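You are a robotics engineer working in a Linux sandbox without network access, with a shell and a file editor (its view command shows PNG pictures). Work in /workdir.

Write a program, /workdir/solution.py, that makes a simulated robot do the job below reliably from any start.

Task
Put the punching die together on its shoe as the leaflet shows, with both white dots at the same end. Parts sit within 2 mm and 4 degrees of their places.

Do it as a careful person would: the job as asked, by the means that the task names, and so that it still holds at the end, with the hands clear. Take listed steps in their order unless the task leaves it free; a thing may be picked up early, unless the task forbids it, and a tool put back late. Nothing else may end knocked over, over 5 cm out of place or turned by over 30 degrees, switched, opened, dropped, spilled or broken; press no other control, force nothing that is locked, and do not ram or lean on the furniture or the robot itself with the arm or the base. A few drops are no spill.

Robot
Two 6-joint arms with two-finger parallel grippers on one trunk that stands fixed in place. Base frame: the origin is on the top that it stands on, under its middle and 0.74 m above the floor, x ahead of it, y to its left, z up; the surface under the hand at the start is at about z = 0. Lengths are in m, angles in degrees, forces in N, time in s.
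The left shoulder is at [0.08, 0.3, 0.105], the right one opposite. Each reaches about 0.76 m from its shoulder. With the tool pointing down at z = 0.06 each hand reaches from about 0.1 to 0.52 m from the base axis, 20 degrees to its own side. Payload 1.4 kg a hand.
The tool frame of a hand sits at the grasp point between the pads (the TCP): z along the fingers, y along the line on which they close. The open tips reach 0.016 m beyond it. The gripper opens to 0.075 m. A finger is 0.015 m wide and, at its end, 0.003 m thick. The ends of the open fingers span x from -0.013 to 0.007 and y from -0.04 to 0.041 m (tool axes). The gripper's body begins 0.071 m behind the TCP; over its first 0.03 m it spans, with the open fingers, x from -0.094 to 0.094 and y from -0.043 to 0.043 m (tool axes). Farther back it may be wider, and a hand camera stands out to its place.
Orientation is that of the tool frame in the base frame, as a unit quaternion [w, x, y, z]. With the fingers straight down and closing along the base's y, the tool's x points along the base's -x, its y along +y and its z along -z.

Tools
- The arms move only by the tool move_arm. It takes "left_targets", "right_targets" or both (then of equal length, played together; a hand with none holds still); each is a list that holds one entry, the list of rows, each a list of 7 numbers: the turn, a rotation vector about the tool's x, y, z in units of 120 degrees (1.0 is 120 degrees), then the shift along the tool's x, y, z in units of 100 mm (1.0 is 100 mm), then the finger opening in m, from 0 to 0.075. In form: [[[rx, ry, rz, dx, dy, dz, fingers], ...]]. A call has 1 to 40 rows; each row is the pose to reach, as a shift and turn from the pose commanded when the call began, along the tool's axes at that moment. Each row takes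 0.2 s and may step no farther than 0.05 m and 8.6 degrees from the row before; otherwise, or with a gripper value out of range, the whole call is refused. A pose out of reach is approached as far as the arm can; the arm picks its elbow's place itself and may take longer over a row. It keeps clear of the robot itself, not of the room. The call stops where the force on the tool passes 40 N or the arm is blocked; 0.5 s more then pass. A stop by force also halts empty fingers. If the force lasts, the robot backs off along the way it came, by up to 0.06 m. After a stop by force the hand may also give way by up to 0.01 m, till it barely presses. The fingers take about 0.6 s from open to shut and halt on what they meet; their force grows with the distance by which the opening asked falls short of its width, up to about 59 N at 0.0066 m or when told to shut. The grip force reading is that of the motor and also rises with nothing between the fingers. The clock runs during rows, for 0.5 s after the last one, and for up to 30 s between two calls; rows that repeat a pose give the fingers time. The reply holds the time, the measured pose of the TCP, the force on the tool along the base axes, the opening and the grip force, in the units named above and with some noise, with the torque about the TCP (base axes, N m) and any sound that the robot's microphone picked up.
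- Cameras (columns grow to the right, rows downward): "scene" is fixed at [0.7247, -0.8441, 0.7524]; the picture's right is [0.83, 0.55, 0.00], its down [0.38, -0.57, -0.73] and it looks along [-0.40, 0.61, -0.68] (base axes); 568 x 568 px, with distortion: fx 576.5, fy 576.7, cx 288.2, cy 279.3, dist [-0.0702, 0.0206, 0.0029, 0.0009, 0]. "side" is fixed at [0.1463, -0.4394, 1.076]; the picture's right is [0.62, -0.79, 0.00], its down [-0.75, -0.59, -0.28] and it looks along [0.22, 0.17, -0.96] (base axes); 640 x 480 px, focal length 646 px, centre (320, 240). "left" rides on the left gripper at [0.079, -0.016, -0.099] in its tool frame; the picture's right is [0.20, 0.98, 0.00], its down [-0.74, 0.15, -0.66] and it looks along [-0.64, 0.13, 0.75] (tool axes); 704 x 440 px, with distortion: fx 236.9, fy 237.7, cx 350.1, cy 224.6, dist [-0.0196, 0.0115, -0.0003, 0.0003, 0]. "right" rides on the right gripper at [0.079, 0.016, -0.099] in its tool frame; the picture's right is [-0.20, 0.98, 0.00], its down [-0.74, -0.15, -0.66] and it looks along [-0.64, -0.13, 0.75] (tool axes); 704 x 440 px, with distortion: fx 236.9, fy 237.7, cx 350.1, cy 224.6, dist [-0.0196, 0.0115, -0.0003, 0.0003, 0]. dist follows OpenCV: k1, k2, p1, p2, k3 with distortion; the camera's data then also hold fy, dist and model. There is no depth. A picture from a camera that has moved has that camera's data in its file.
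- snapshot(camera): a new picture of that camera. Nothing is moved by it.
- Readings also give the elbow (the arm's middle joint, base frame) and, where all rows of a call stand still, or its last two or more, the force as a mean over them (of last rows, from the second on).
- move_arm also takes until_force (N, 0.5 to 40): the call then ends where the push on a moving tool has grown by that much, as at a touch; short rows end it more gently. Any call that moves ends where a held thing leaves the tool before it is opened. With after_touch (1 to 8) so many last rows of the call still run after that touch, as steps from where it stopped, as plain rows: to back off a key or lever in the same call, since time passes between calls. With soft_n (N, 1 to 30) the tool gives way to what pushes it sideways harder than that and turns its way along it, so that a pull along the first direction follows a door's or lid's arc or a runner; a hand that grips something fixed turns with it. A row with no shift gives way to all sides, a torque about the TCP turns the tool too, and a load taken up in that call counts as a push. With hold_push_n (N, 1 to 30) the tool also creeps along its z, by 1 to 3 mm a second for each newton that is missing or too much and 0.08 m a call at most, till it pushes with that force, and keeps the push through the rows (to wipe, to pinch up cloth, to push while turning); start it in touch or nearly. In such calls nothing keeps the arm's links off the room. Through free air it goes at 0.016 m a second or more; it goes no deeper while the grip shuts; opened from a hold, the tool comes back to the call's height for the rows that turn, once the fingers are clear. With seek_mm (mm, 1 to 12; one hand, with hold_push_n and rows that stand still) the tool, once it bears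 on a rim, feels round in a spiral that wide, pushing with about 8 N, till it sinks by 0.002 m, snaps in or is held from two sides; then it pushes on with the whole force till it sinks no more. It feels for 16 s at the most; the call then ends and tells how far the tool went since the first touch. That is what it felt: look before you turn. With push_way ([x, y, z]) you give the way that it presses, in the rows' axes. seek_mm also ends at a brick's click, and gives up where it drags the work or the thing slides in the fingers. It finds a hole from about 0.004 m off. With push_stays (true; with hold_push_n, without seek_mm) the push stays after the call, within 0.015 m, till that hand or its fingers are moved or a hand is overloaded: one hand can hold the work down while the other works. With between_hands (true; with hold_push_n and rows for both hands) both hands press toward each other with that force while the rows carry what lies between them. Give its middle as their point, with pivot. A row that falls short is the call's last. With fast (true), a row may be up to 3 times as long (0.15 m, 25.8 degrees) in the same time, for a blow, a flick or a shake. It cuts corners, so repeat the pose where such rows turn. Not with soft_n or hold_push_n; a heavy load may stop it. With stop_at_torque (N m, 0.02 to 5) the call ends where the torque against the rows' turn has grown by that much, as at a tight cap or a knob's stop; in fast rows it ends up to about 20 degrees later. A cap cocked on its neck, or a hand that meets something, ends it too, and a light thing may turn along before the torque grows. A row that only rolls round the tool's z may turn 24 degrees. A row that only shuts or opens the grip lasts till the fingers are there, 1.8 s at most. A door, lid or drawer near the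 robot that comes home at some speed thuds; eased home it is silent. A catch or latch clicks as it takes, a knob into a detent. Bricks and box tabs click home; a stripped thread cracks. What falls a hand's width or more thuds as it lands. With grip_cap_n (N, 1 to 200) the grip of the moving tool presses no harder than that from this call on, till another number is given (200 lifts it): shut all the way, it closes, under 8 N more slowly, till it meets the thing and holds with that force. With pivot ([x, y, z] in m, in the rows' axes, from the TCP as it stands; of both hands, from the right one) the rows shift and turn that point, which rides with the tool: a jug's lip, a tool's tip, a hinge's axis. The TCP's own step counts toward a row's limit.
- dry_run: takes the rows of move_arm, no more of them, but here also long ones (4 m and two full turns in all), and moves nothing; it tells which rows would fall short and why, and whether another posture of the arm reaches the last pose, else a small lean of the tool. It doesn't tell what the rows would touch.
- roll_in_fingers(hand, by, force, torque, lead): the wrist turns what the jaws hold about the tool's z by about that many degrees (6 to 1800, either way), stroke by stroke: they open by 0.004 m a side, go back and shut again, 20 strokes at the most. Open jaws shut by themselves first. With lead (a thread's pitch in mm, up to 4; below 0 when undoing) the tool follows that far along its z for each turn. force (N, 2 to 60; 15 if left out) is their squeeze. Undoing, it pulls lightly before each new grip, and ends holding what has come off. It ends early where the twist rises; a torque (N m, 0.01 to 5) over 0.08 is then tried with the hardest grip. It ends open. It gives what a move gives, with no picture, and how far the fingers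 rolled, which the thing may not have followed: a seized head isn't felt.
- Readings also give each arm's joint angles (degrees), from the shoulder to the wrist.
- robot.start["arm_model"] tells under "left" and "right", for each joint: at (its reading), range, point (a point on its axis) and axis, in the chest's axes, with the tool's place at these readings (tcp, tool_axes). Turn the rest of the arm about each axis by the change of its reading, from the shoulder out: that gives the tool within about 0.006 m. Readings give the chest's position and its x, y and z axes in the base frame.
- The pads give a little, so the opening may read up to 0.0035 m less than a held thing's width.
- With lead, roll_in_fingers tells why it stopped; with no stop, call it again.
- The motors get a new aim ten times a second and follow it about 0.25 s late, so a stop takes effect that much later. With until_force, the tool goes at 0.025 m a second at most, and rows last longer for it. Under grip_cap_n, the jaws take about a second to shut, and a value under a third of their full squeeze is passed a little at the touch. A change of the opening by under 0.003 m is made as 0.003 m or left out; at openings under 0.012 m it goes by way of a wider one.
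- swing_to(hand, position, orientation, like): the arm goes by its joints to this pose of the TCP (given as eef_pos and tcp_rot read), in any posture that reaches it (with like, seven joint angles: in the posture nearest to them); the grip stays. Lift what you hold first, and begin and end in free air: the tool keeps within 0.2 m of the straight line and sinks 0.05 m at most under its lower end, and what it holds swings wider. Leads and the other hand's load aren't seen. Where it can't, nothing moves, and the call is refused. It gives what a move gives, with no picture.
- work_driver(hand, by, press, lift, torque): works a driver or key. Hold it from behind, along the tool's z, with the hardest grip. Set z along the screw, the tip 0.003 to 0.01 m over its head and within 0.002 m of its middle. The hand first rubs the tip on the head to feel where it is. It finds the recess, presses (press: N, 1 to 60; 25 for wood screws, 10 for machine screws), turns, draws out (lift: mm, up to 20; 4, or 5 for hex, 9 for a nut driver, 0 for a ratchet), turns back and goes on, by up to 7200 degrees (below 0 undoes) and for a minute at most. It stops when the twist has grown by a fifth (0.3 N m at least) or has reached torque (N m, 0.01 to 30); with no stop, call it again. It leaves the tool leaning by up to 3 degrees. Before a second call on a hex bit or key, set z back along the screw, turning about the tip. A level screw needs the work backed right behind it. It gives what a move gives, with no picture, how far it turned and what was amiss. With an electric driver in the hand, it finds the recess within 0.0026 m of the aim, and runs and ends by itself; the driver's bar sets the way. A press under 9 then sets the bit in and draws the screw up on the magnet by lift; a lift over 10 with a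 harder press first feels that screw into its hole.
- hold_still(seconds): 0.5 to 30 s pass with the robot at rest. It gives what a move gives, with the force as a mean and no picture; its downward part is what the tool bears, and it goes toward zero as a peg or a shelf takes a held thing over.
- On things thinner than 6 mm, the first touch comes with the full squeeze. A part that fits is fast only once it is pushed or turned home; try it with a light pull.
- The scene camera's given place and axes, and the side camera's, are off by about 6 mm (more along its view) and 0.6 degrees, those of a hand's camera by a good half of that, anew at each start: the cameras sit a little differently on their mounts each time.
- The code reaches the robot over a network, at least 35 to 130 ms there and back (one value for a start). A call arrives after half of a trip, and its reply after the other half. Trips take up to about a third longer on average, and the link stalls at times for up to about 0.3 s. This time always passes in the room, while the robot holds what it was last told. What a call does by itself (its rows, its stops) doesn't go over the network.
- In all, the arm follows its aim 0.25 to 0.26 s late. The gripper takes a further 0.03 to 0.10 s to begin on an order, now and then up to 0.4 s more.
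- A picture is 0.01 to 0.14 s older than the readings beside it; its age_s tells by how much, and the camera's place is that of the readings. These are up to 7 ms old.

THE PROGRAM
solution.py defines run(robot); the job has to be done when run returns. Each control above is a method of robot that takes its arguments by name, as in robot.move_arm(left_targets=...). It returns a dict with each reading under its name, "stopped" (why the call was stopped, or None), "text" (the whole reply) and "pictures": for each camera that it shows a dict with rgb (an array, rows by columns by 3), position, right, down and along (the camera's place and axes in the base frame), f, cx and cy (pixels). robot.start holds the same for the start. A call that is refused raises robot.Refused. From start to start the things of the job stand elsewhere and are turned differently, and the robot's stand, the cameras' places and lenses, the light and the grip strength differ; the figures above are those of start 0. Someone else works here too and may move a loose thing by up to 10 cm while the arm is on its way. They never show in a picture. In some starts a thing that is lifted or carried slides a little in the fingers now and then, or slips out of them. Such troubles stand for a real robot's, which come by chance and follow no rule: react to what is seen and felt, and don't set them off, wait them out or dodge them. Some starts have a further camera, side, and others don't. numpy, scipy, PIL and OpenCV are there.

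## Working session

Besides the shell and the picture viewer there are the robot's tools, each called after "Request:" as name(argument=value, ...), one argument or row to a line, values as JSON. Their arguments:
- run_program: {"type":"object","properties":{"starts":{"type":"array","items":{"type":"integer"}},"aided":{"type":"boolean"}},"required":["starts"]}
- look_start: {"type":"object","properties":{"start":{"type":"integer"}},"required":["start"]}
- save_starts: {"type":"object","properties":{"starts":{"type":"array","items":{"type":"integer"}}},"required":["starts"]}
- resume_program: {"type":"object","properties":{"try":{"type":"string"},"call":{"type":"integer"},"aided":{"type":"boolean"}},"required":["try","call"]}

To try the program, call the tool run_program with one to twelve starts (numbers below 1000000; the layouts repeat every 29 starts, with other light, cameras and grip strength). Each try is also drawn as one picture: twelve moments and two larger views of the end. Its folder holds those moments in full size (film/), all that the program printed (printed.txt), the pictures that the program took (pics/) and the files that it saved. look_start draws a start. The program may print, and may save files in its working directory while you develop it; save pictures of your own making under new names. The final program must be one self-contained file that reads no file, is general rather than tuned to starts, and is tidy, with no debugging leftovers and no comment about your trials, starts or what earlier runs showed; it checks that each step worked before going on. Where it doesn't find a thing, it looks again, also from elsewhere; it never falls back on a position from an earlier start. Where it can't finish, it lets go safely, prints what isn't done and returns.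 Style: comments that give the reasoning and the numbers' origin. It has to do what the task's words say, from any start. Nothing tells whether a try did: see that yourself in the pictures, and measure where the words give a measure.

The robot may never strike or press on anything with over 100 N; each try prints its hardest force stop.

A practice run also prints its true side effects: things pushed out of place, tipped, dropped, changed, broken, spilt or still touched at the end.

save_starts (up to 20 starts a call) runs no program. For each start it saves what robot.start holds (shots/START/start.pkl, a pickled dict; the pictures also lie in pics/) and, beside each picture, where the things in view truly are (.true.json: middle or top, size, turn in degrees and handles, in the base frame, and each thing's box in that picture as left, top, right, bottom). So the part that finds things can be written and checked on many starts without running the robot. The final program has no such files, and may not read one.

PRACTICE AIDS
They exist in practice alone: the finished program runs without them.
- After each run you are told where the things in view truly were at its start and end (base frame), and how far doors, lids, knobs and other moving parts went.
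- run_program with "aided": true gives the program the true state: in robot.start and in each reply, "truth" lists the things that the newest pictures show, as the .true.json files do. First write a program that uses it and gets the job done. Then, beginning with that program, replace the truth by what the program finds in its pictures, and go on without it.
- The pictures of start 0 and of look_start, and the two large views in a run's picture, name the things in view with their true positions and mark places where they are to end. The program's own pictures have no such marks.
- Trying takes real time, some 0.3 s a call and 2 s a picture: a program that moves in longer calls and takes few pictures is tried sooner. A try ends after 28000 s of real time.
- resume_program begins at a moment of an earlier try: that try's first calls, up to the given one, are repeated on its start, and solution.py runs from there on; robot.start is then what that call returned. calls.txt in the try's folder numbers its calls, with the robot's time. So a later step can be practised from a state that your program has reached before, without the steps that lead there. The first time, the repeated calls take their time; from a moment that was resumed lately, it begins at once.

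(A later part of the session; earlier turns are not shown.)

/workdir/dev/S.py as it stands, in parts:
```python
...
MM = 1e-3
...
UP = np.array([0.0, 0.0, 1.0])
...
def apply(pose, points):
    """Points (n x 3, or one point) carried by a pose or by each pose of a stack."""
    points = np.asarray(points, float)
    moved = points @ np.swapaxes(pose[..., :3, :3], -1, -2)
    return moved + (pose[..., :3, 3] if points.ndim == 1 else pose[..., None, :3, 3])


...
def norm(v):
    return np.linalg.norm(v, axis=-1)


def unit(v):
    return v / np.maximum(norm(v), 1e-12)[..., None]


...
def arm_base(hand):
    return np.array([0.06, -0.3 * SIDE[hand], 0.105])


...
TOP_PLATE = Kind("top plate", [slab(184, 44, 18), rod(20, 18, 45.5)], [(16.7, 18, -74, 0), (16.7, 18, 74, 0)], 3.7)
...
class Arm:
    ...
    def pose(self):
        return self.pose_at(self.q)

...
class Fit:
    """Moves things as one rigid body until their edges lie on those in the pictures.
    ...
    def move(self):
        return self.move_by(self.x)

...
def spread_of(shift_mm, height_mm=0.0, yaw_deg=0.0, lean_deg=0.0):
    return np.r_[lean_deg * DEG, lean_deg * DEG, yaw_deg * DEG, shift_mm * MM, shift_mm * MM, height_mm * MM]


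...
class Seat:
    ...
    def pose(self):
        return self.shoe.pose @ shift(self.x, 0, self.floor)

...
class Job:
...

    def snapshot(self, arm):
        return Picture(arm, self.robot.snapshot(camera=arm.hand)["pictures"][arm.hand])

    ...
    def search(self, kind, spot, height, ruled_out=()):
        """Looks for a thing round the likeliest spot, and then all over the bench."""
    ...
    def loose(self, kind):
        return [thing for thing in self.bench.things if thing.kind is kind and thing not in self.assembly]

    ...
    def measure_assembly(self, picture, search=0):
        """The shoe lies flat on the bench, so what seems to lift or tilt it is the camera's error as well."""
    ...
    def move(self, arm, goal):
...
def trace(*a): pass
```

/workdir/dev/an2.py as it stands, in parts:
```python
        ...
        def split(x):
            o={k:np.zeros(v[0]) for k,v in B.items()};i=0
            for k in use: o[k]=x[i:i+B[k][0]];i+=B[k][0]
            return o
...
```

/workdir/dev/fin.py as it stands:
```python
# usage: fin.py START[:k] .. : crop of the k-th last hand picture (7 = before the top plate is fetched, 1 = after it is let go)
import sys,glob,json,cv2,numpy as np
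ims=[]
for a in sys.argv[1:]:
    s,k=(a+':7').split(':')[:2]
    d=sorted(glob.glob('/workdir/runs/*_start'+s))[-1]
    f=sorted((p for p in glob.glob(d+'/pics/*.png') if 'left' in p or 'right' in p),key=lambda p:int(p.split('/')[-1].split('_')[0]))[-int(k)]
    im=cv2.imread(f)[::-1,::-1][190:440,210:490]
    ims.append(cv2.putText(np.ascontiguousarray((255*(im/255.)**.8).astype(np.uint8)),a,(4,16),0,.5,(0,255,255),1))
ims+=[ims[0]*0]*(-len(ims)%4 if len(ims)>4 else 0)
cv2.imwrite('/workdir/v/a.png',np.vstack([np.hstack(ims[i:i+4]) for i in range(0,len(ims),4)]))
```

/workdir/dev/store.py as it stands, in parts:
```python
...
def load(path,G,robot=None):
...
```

```bash
cd /workdir && cp final_v12.py solution.py && cat > dev/tp.py <<'EOF'
import sys,glob,re,S,store
from S import *
out=[]
for d in sorted(glob.glob('/workdir/runs/0[34][1467]_start*')):
    fs=sorted(glob.glob(d+'/look*.pkl'),key=lambda f:int(f.split('look')[-1][:-4]))
    if not fs: continue
    job,p,_=store.load(fs[-1],vars(S))
    store.LOADED.clear();store.SAVED.clear()
    if sum(s.thing is not None for s in job.seats)!=11 or job.arm.held: continue
    seat=job.seats[-1];t=job.loose(TOP_PLATE)[0];felt=(t.pose-seat.pose)[:3,3]/MM
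    keep=[s.thing for s in job.seats]
    for s in job.seats: s.thing=None
    job.measure_assembly(p);job.measure_assembly(p)
    t.pose=seat.pose
    f=Fit([t],[p],spread_of(2,0.3,1,0.7),job.bench.things)
    o=(apply(f.move@t.pose,23*MM*UP)-apply(seat.pose,23*MM*UP))/MM
    L=[l for l in open(d+'/trace.txt') if ' push ' in l][-1];m=np.array(re.search(r'rtz \[(.*?)\]',L)[1].split(),float)
    h=unit(seat.pose[:2,3]-arm_base(job.arm.hand)[:2]);rt=np.array([o[:2]@h,o[1]*h[0]-o[0]*h[1]])
    out.append([*rt,*m[:2]])
    print(d[-3:],job.arm.hand[0],'seen rt %5.1f %5.1f |%.1f|'%(*rt,norm(rt)),' last push rtz',m,'|%.1f|'%norm(m[:2]))
out=np.array(out);print(out.mean(0),out.std(0));print(np.corrcoef(out.T).round(2))
EOF
cd dev && timeout 550 python3 tp.py
```

```text
407 r seen rt  -0.4   0.5 |0.6|  last push rtz [-0.3 -1.2  1.2] |1.2|
408 r seen rt   1.4   0.5 |1.5|  last push rtz [ 0.9 -0.9  2.8] |1.3|
410 r seen rt  -0.2   0.1 |0.2|  last push rtz [ 0.4 -0.9  1.7] |1.0|
412 r seen rt  -0.0   0.4 |0.4|  last push rtz [-0.   0.2  1.7] |0.2|
414 l seen rt   0.5  -1.1 |1.2|  last push rtz [-0.  -0.5  0.5] |0.5|
415 r seen rt   0.6   0.2 |0.6|  last push rtz [0.4 0.9 1.8] |1.0|
416 l seen rt  -0.4   0.3 |0.5|  last push rtz [0.3 1.  1. ] |1.0|
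418 r seen rt   0.1  -0.5 |0.6|  last push rtz [-0.3 -0.3  1.3] |0.4|
419 l seen rt   0.0  -0.9 |0.9|  last push rtz [ 0.3 -1.   1.5] |1.0|
422 l seen rt  -0.5   0.9 |1.0|  last push rtz [ 0.3 -0.1  1.8] |0.3|
423 r seen rt   0.3  -0.0 |0.3|  last push rtz [ 0.2 -0.3  1.7] |0.4|
425 r seen rt  -0.1   0.0 |0.1|  last push rtz [-0.1  0.1  1.2] |0.1|
432 r seen rt   0.9   0.2 |0.9|  last push rtz [0.4 0.3 1.1] |0.5|
411 l seen rt  -0.1  -0.3 |0.3|  last push rtz [0.4 0.4 1.4] |0.6|
413 l seen rt   0.2  -0.6 |0.7|  last push rtz [ 0.3 -0.1  1.2] |0.3|
417 r seen rt  -0.1   0.3 |0.4|  last push rtz [-0.3 -0.5  1.7] |0.6|
420 l seen rt  -0.0  -0.7 |0.7|  last push rtz [0.2 0.  1.4] |0.2|
421 r seen rt  -0.4   0.7 |0.8|  last push rtz [ 0.9 -0.7  0.8] |1.1|
426 r seen rt  -0.5  -0.0 |0.5|  last push rtz [ 0.  -0.5  1.4] |0.5|
427 r seen rt  -0.5   0.7 |0.9|  last push rtz [0.8 0.7 2.1] |1.1|
428 r seen rt  -1.0  -0.4 |1.1|  last push rtz [0.  0.3 1.5] |0.3|
429 r seen rt   0.9   0.4 |1.0|  last push rtz [0.6 0.1 1.7] |0.6|
430 r seen rt   0.5  -0.1 |0.6|  last push rtz [-0.2 -0.6  1.7] |0.6|
431 r seen rt  -1.1  -1.3 |1.7|  last push rtz [-0.8  0.4  1.1] |0.9|
433 r seen rt  -0.5  -0.0 |0.5|  last push rtz [0.7 0.8 1.3] |1.1|
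434 r seen rt   0.5   1.7 |1.8|  last push rtz [0.1 0.1 1.3] |0.1|
435 r seen rt   0.1   0.1 |0.1|  last push rtz [ 0.1 -1.1  1. ] |1.1|
436 r seen rt   0.2   0.3 |0.4|  last push rtz [0.9 0.3 0.6] |0.9|
437 r seen rt  -0.4   0.3 |0.5|  last push rtz [ 0.1 -0.4  1.5] |0.4|
451 l seen rt  -0.2  -0.5 |0.6|  last push rtz [-0.3  0.   1.8] |0.3|
457 r seen rt   0.1  -1.0 |1.0|  last push rtz [-0.5  0.3  2.1] |0.6|
475 r seen rt   0.9   0.6 |1.1|  last push rtz [ 0.6 -0.7  2.3] |0.9|
480 l seen rt  -0.1   0.1 |0.1|  last push rtz [ 0.3 -0.5  1.4] |0.6|
509 l seen rt  -0.5  -0.2 |0.5|  last push rtz [0.4 0.8 1.1] |0.9|
[ 0.001572    0.01449167  0.2        -0.10588235] [0.53625457 0.61611788 0.40511436 0.5920757 ]
[[ 1.    0.22  0.33 -0.24]
 [ 0.22  1.    0.47 -0.04]
 [ 0.33  0.47  1.    0.09]
 [-0.24 -0.04  0.09  1.  ]]
```

```bash
cd /workdir && cmp solution.py final_v12.py && cmp solution.py runs/043_start467/solution.py && echo same
```

```text
same
```

Request:
run_program(
  starts=[469,470,471,472,473,474],
)

```text
start 469: the program ran to its end; ended at 788 s after 431 calls; force stops 0; side effects: none; picture: runs/047_start469/film.png
truly, at the start (base frame, m): die shoe middle [0.385, 0.101, 0.012], turned -34.0 degrees; guide pillar middle [0.566, 0.396, 0.06], turned -135.0 degrees; spacer collar middle [0.222, 0.201, 0.007], turned 107.0 degrees; guide pillar middle [0.525, 0.356, 0.06], turned -135.0 degrees; spacer collar middle [0.18, -0.066, 0.007], turned -39.0 degrees; small die button middle [0.445, 0.187, 0.014], turned -110.0 degrees; red die spring middle [0.109, 0.015, 0.014], turned -36.0 degrees; small punch middle [0.458, 0.243, 0.023], turned -61.0 degrees; large die button middle [0.298, -0.013, 0.014], turned 10.0 degrees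; yellow die spring middle [0.194, -0.006, 0.014], turned 69.0 degrees; large punch middle [0.406, 0.259, 0.023], turned -3.0 degrees; stripper plate middle [0.635, 0.299, 0.006], turned 80.0 degrees; top plate middle [0.213, -0.18, 0.023], turned -148.0 degrees; strip stock carton middle [0.247, -0.431, 0.035], turned -139.0 degrees; leaflet middle [0.538, -0.096, 0.133], turned -134.0 degrees
truly, at the end (base frame, m): die shoe middle [0.385, 0.101, 0.012], turned -34.0 degrees; guide pillar middle [0.323, 0.142, 0.061], turned 179.0 degrees; spacer collar middle [0.446, 0.059, 0.031], turned 82.0 degrees; guide pillar middle [0.445, 0.059, 0.061], turned 179.0 degrees; spacer collar middle [0.323, 0.142, 0.031], turned -8.0 degrees; small die button middle [0.364, 0.115, 0.019], turned -124.0 degrees; red die spring middle [0.363, 0.114, 0.06], turned 18.0 degrees; small punch middle [0.364, 0.114, 0.062], turned -86.0 degrees; large die button middle [0.405, 0.087, 0.019], turned 26.0 degrees; yellow die spring middle [0.405, 0.086, 0.06], turned 107.0 degrees; large punch middle [0.405, 0.087, 0.062], turned -27.0 degrees; stripper plate middle [0.384, 0.1, 0.044], turned -34.0 degrees; top plate middle [0.384, 0.1, 0.108], turned -34.0 degrees; strip stock carton middle [0.247, -0.431, 0.035], turned -139.0 degrees
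Setback at 212 s: out of the left arm's reach
Setback at 222 s: the gripper meets something on its way to the pillar
Setback at 269 s: the pillar is not where it was

start 470: the program ran to its end; ended at 766 s after 413 calls; force stops 0; side effects: none; picture: runs/047_start470/film.png
truly, at the start (base frame, m): die shoe middle [0.306, -0.204, 0.012], turned 78.0 degrees; guide pillar middle [0.134, 0.035, 0.06], turned -45.0 degrees; spacer collar middle [0.513, -0.243, 0.007], turned -106.0 degrees; guide pillar middle [0.175, -0.005, 0.06], turned -45.0 degrees; spacer collar middle [0.645, -0.447, 0.007], turned 10.0 degrees; small die button middle [0.565, -0.36, 0.014], turned -76.0 degrees; red die spring middle [0.406, -0.357, 0.014], turned -154.0 degrees; small punch middle [0.122, -0.051, 0.023], turned 168.0 degrees; large die button middle [0.473, -0.136, 0.014], turned 92.0 degrees; yellow die spring middle [0.523, -0.399, 0.014], turned -5.0 degrees; large punch middle [0.191, -0.129, 0.023], turned -34.0 degrees; stripper plate middle [0.297, 0.197, 0.006], turned -164.0 degrees; top plate middle [0.614, -0.239, 0.023], turned -53.0 degrees; spotting blue tin middle [0.304, 0.375, 0.03], turned -45.0 degrees; leaflet middle [0.651, -0.031, 0.133], turned -44.0 degrees
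truly, at the end (base frame, m): die shoe middle [0.306, -0.204, 0.012], turned 78.0 degrees; guide pillar middle [0.29, -0.277, 0.061], turned -115.0 degrees; spacer collar middle [0.29, -0.276, 0.031], turned -109.0 degrees; guide pillar middle [0.321, -0.132, 0.061], turned -77.0 degrees; spacer collar middle [0.321, -0.132, 0.031], turned 59.0 degrees; small die button middle [0.301, -0.229, 0.019], turned -47.0 degrees; red die spring middle [0.3, -0.23, 0.06], turned -139.0 degrees; small punch middle [0.301, -0.23, 0.062], turned 106.0 degrees; large die button middle [0.311, -0.18, 0.02], turned 100.0 degrees; yellow die spring middle [0.31, -0.18, 0.06], turned 72.0 degrees; large punch middle [0.311, -0.181, 0.062], turned -65.0 degrees; stripper plate middle [0.306, -0.205, 0.044], turned 78.0 degrees; top plate middle [0.306, -0.204, 0.108], turned -102.0 degrees; spotting blue tin middle [0.304, 0.375, 0.03], turned -45.0 degrees
Setback at 530 s: the red spring is not where it was

start 471: the program ran to its end; ended at 742 s after 399 calls; force stops 0; side effects: none; picture: runs/047_start471/film.png
truly, at the start (base frame, m): die shoe middle [0.39, 0.134, 0.012], turned -128.0 degrees; guide pillar middle [0.566, 0.396, 0.06], turned -135.0 degrees; spacer collar middle [0.209, -0.052, 0.007], turned 145.0 degrees; guide pillar middle [0.525, 0.356, 0.06], turned -135.0 degrees; spacer collar middle [0.069, 0.041, 0.007], turned 47.0 degrees; small die button middle [0.264, 0.135, 0.014], turned 70.0 degrees; red die spring middle [0.09, -0.132, 0.014], turned 67.0 degrees; small punch middle [0.295, 0.353, 0.023], turned 1.0 degrees; large die button middle [0.2, 0.03, 0.014], turned 162.0 degrees; yellow die spring middle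 [0.12, 0.134, 0.014], turned 148.0 degrees; stripper plate middle [0.65, 0.303, 0.006], turned -105.0 degrees; top plate middle [0.279, -0.095, 0.023], turned -135.0 degrees; strip stock carton middle [0.247, -0.431, 0.035], turned -139.0 degrees; leaflet middle [0.496, -0.119, 0.133], turned -141.0 degrees
truly, at the end (base frame, m): die shoe middle [0.39, 0.134, 0.012], turned -128.0 degrees; guide pillar middle [0.345, 0.075, 0.061], turned 177.0 degrees; spacer collar middle [0.436, 0.192, 0.031], turned -166.0 degrees; guide pillar middle [0.436, 0.192, 0.061], turned -163.0 degrees; spacer collar middle [0.345, 0.075, 0.031], turned 159.0 degrees; small die button middle [0.405, 0.153, 0.019], turned 93.0 degrees; red die spring middle [0.405, 0.153, 0.06], turned 90.0 degrees; small punch middle [0.406, 0.153, 0.062], turned -27.0 degrees; large die button middle [0.375, 0.114, 0.019], turned -177.0 degrees; yellow die spring middle [0.374, 0.113, 0.06], turned -167.0 degrees; stripper plate middle [0.39, 0.133, 0.044], turned -128.0 degrees; top plate middle [0.39, 0.133, 0.108], turned -128.0 degrees; strip stock carton middle [0.247, -0.431, 0.035], turned -139.0 degrees; leaflet middle [0.496, -0.119, 0.133], turned -141.0 degrees
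Setback at 158 s: the large button is not where it was

start 472: the program ran to its end; ended at 688 s after 380 calls; force stops 0; side effects: none; picture: runs/047_start472/film.png
truly, at the start (base frame, m): die shoe middle [0.361, 0.193, 0.012], turned 171.0 degrees; guide pillar middle [0.27, 0.53, 0.06], turned -90.0 degrees; spacer collar middle [0.282, -0.068, 0.007], turned 47.0 degrees; guide pillar middle [0.27, 0.473, 0.06], turned -90.0 degrees; spacer collar middle [0.149, 0.069, 0.007], turned 164.0 degrees; small die button middle [0.222, 0.197, 0.014], turned 171.0 degrees; red die spring middle [0.181, 0.206, 0.014], turned 71.0 degrees; small punch middle [0.304, 0.467, 0.023], turned 44.0 degrees; large die button middle [0.416, 0.084, 0.014], turned -110.0 degrees; yellow die spring middle [0.336, 0.039, 0.014], turned -51.0 degrees; large punch middle [0.212, 0.25, 0.023], turned 99.0 degrees; stripper plate middle [0.421, 0.563, 0.006], turned 116.0 degrees; top plate middle [0.282, -0.154, 0.023], turned -169.0 degrees; strip stock carton middle [0.63, -0.28, 0.035], turned -94.0 degrees
truly, at the end (base frame, m): die shoe middle [0.362, 0.193, 0.012], turned 171.0 degrees; guide pillar middle [0.434, 0.181, 0.061], turned -150.0 degrees; spacer collar middle [0.435, 0.181, 0.031], turned 90.0 degrees; guide pillar middle [0.288, 0.204, 0.061], turned -150.0 degrees; spacer collar middle [0.288, 0.204, 0.031], turned -148.0 degrees; small die button middle [0.386, 0.189, 0.019], turned -177.0 degrees; red die spring middle [0.386, 0.189, 0.06], turned 73.0 degrees; small punch middle [0.386, 0.188, 0.062], turned -6.0 degrees; large die button middle [0.337, 0.197, 0.019], turned -100.0 degrees; yellow die spring middle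 [0.336, 0.196, 0.06], turned -31.0 degrees; large punch middle [0.336, 0.196, 0.062], turned 69.0 degrees; stripper plate middle [0.361, 0.192, 0.044], turned 171.0 degrees; top plate middle [0.362, 0.193, 0.108], turned 171.0 degrees; leaflet middle [0.598, 0.22, 0.133], turned -93.0 degrees; strip stock carton middle [0.63, -0.28, 0.035], turned -94.0 degrees
Setback at 357 s: stopped in row 5 (left hand): the held thing left the tool; the commanded pose is now the measured one

start 473: the program ran to its end; ended at 818 s after 445 calls; force stops 0; side effects: none; picture: runs/047_start473/film.png
truly, at the start (base frame, m): die shoe middle [0.484, -0.18, 0.012], turned -51.0 degrees; guide pillar middle [0.17, 0.0, 0.06], turned -45.0 degrees; spacer collar middle [0.543, -0.421, 0.007], turned -73.0 degrees; guide pillar middle [0.21, -0.04, 0.06], turned -45.0 degrees; spacer collar middle [0.345, -0.284, 0.007], turned -174.0 degrees; small die button middle [0.286, -0.273, 0.014], turned 133.0 degrees; red die spring middle [0.672, -0.417, 0.014], turned -75.0 degrees; small punch middle [0.212, -0.303, 0.023], turned 158.0 degrees; large die button middle [0.695, -0.347, 0.014], turned 81.0 degrees; yellow die spring middle [0.437, -0.291, 0.014], turned 21.0 degrees; large punch middle [0.341, -0.2, 0.023], turned -45.0 degrees; stripper plate middle [0.328, 0.01, 0.006], turned 176.0 degrees; top plate middle [0.42, -0.487, 0.023], turned -69.0 degrees; spotting blue tin middle [0.339, 0.339, 0.03], turned -45.0 degrees; leaflet middle [0.603, 0.007, 0.133], turned -45.0 degrees
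truly, at the end (base frame, m): die shoe middle [0.484, -0.18, 0.012], turned -51.0 degrees; guide pillar middle [0.53, -0.237, 0.061], turned -106.0 degrees; spacer collar middle [0.53, -0.237, 0.031], turned -41.0 degrees; guide pillar middle [0.437, -0.122, 0.061], turned -85.0 degrees; spacer collar middle [0.437, -0.122, 0.031], turned -153.0 degrees; small die button middle [0.468, -0.16, 0.019], turned 153.0 degrees; red die spring middle [0.467, -0.16, 0.06], turned -42.0 degrees; small punch middle [0.468, -0.16, 0.062], turned -153.0 degrees; large die button middle [0.499, -0.199, 0.019], turned 74.0 degrees; yellow die spring middle [0.499, -0.199, 0.06], turned -18.0 degrees; large punch middle [0.499, -0.199, 0.062], turned -55.0 degrees; stripper plate middle [0.484, -0.18, 0.044], turned -51.0 degrees; top plate middle [0.484, -0.179, 0.108], turned -51.0 degrees; spotting blue tin middle [0.339, 0.339, 0.03], turned -45.0 degrees
Setback at 160 s: stopped in row 18 (right hand): the held thing left the tool; the commanded pose is now the measured one

start 474: the program ran to its end; ended at 936 s after 534 calls; force stops 0; side effects: none; picture: runs/047_start474/film.png
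truly, at the start (base frame, m): die shoe middle [0.305, 0.127, 0.012], turned 169.0 degrees; guide pillar middle [0.27, 0.43, 0.06], turned -90.0 degrees; spacer collar middle [0.12, 0.035, 0.007], turned -5.0 degrees; guide pillar middle [0.27, 0.373, 0.06], turned -90.0 degrees; spacer collar middle [0.197, 0.003, 0.007], turned 159.0 degrees; small die button middle [0.2, -0.169, 0.014], turned 105.0 degrees; red die spring middle [0.257, -0.24, 0.014], turned 151.0 degrees; small punch middle [0.195, 0.332, 0.023], turned -64.0 degrees; large die button middle [0.113, -0.172, 0.014], turned -31.0 degrees; yellow die spring middle [0.261, -0.123, 0.014], turned 136.0 degrees; large punch middle [0.138, 0.253, 0.023], turned 116.0 degrees; stripper plate middle [0.438, 0.393, 0.006], turned -83.0 degrees; top plate middle [0.389, -0.14, 0.023], turned -110.0 degrees; strip stock carton middle [0.63, -0.38, 0.035], turned -94.0 degrees; leaflet middle [0.598, 0.055, 0.133], turned -85.0 degrees; spotting blue tin middle [0.63, 0.55, 0.03], turned -90.0 degrees
truly, at the end (base frame, m): die shoe middle [0.305, 0.127, 0.012], turned 169.0 degrees; guide pillar middle [0.378, 0.113, 0.061], turned -153.0 degrees; spacer collar middle [0.233, 0.142, 0.031], turned 21.0 degrees; guide pillar middle [0.233, 0.142, 0.061], turned -152.0 degrees; spacer collar middle [0.378, 0.113, 0.031], turned -172.0 degrees; small die button middle [0.33, 0.122, 0.019], turned 145.0 degrees; red die spring middle [0.329, 0.123, 0.06], turned -159.0 degrees; small punch middle [0.329, 0.123, 0.062], turned -135.0 degrees; large die button middle [0.281, 0.132, 0.019], turned -23.0 degrees; yellow die spring middle [0.28, 0.133, 0.06], turned 174.0 degrees; large punch middle [0.281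, 0.133, 0.062], turned 13.0 degrees; stripper plate middle [0.305, 0.128, 0.044], turned 169.0 degrees; top plate middle [0.305, 0.127, 0.108], turned -11.0 degrees; strip stock carton middle [0.63, -0.38, 0.035], turned -94.0 degrees
```

```bash
cd /workdir; cat > dev/at.py <<'EOF'
# usage: at.py START:time[:n] .. : the n hand pictures from just before that time on
import sys,glob,cv2,numpy as np
ims=[]
for a in sys.argv[1:]:
    s,t,n=(a+':1').split(':')[:3]
    d=sorted(glob.glob('/workdir/runs/04[37]_start'+s))[-1]
    T=[float(l.split()[1]) for l in open(d+'/calls.txt') if 'snapshot' in l]
    F=sorted((p for p in glob.glob(d+'/pics/*.png') if 'left' in p or 'right' in p),key=lambda p:int(p.split('/')[-1].split('_')[0]))[-len(T):]
    i=max(k for k,x in enumerate(T) if x<=float(t)+0.6)
    for k in range(i,i+int(n)):
        im=cv2.resize(cv2.imread(F[k])[::-1,::-1][110:440,130:570],(300,225),interpolation=cv2.INTER_AREA)
        ims.append(cv2.putText(np.ascontiguousarray((255*(im/255.)**.8).astype(np.uint8)),'%s %.0fs'%(s,T[k]),(4,16),0,.5,(0,255,255),1))
ims+=[ims[0]*0]*(-len(ims)%4)
cv2.imwrite('/workdir/v/b.png',np.vstack([np.hstack(ims[i:i+4]) for i in range(0,len(ims),4)]))
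EOF
cd dev; python3 at.py 469:200:8 470:515:8; python3 fin.py 471:7 464:7 464:41 464:42 464:43 464:44 464:45 464:46
```

```text
(no output)
```

View /workdir/v/a.png

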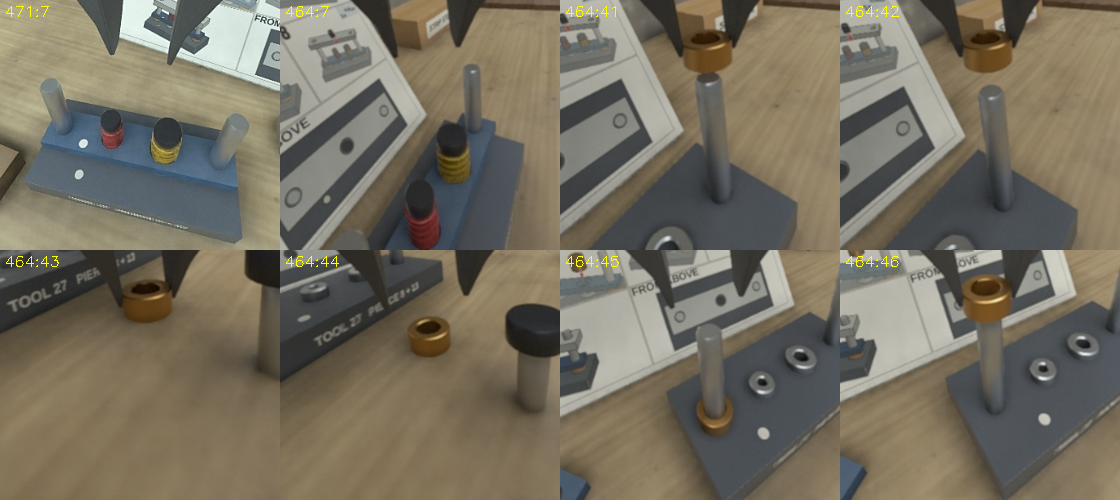

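View /workdir/v/b.png

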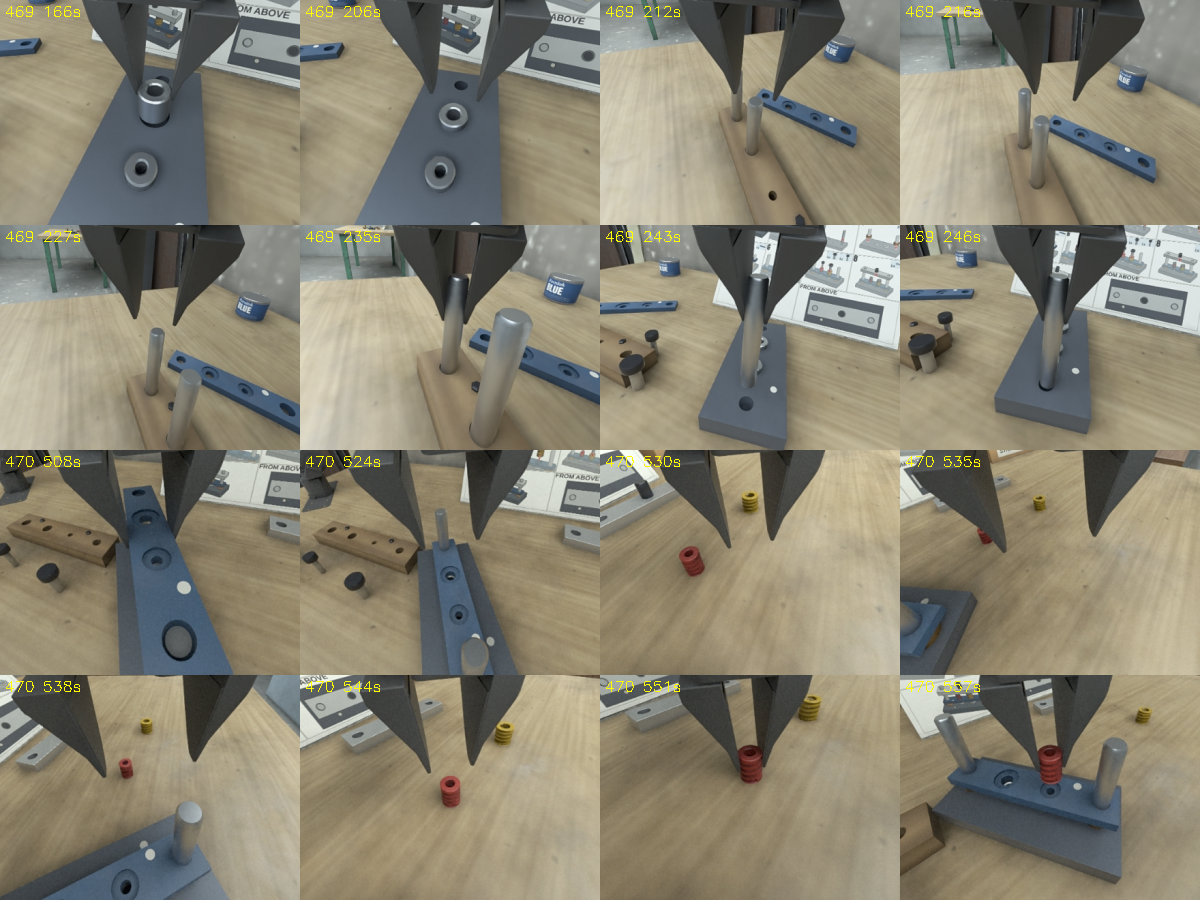

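```bash
cd /workdir/dev; python3 at.py 472:356:2 473:159:2 463:95 464:95 471:158 469:269 464:368:4; cd ..; cmp solution.py final_v12.py && cmp solution.py runs/047_start474/solution.py && echo "solution.py is the tested file"; grep -c "trace(" solution.py
```

```text
solution.py is the tested file
0
```

View /workdir/v/b.png

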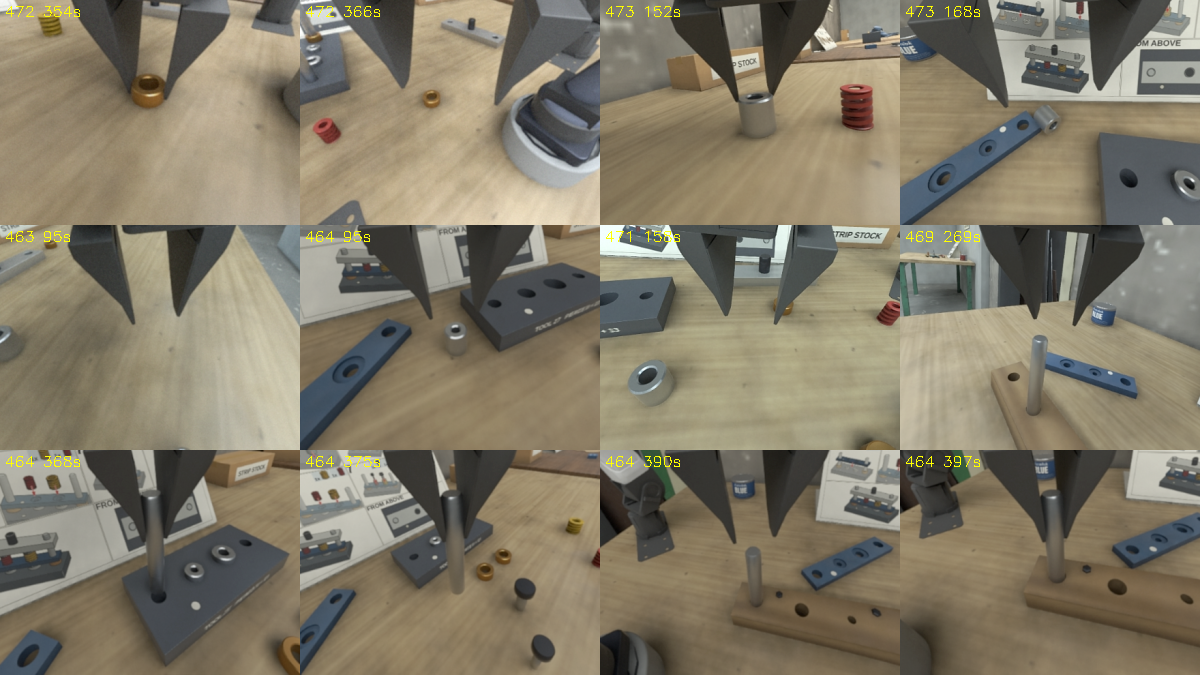

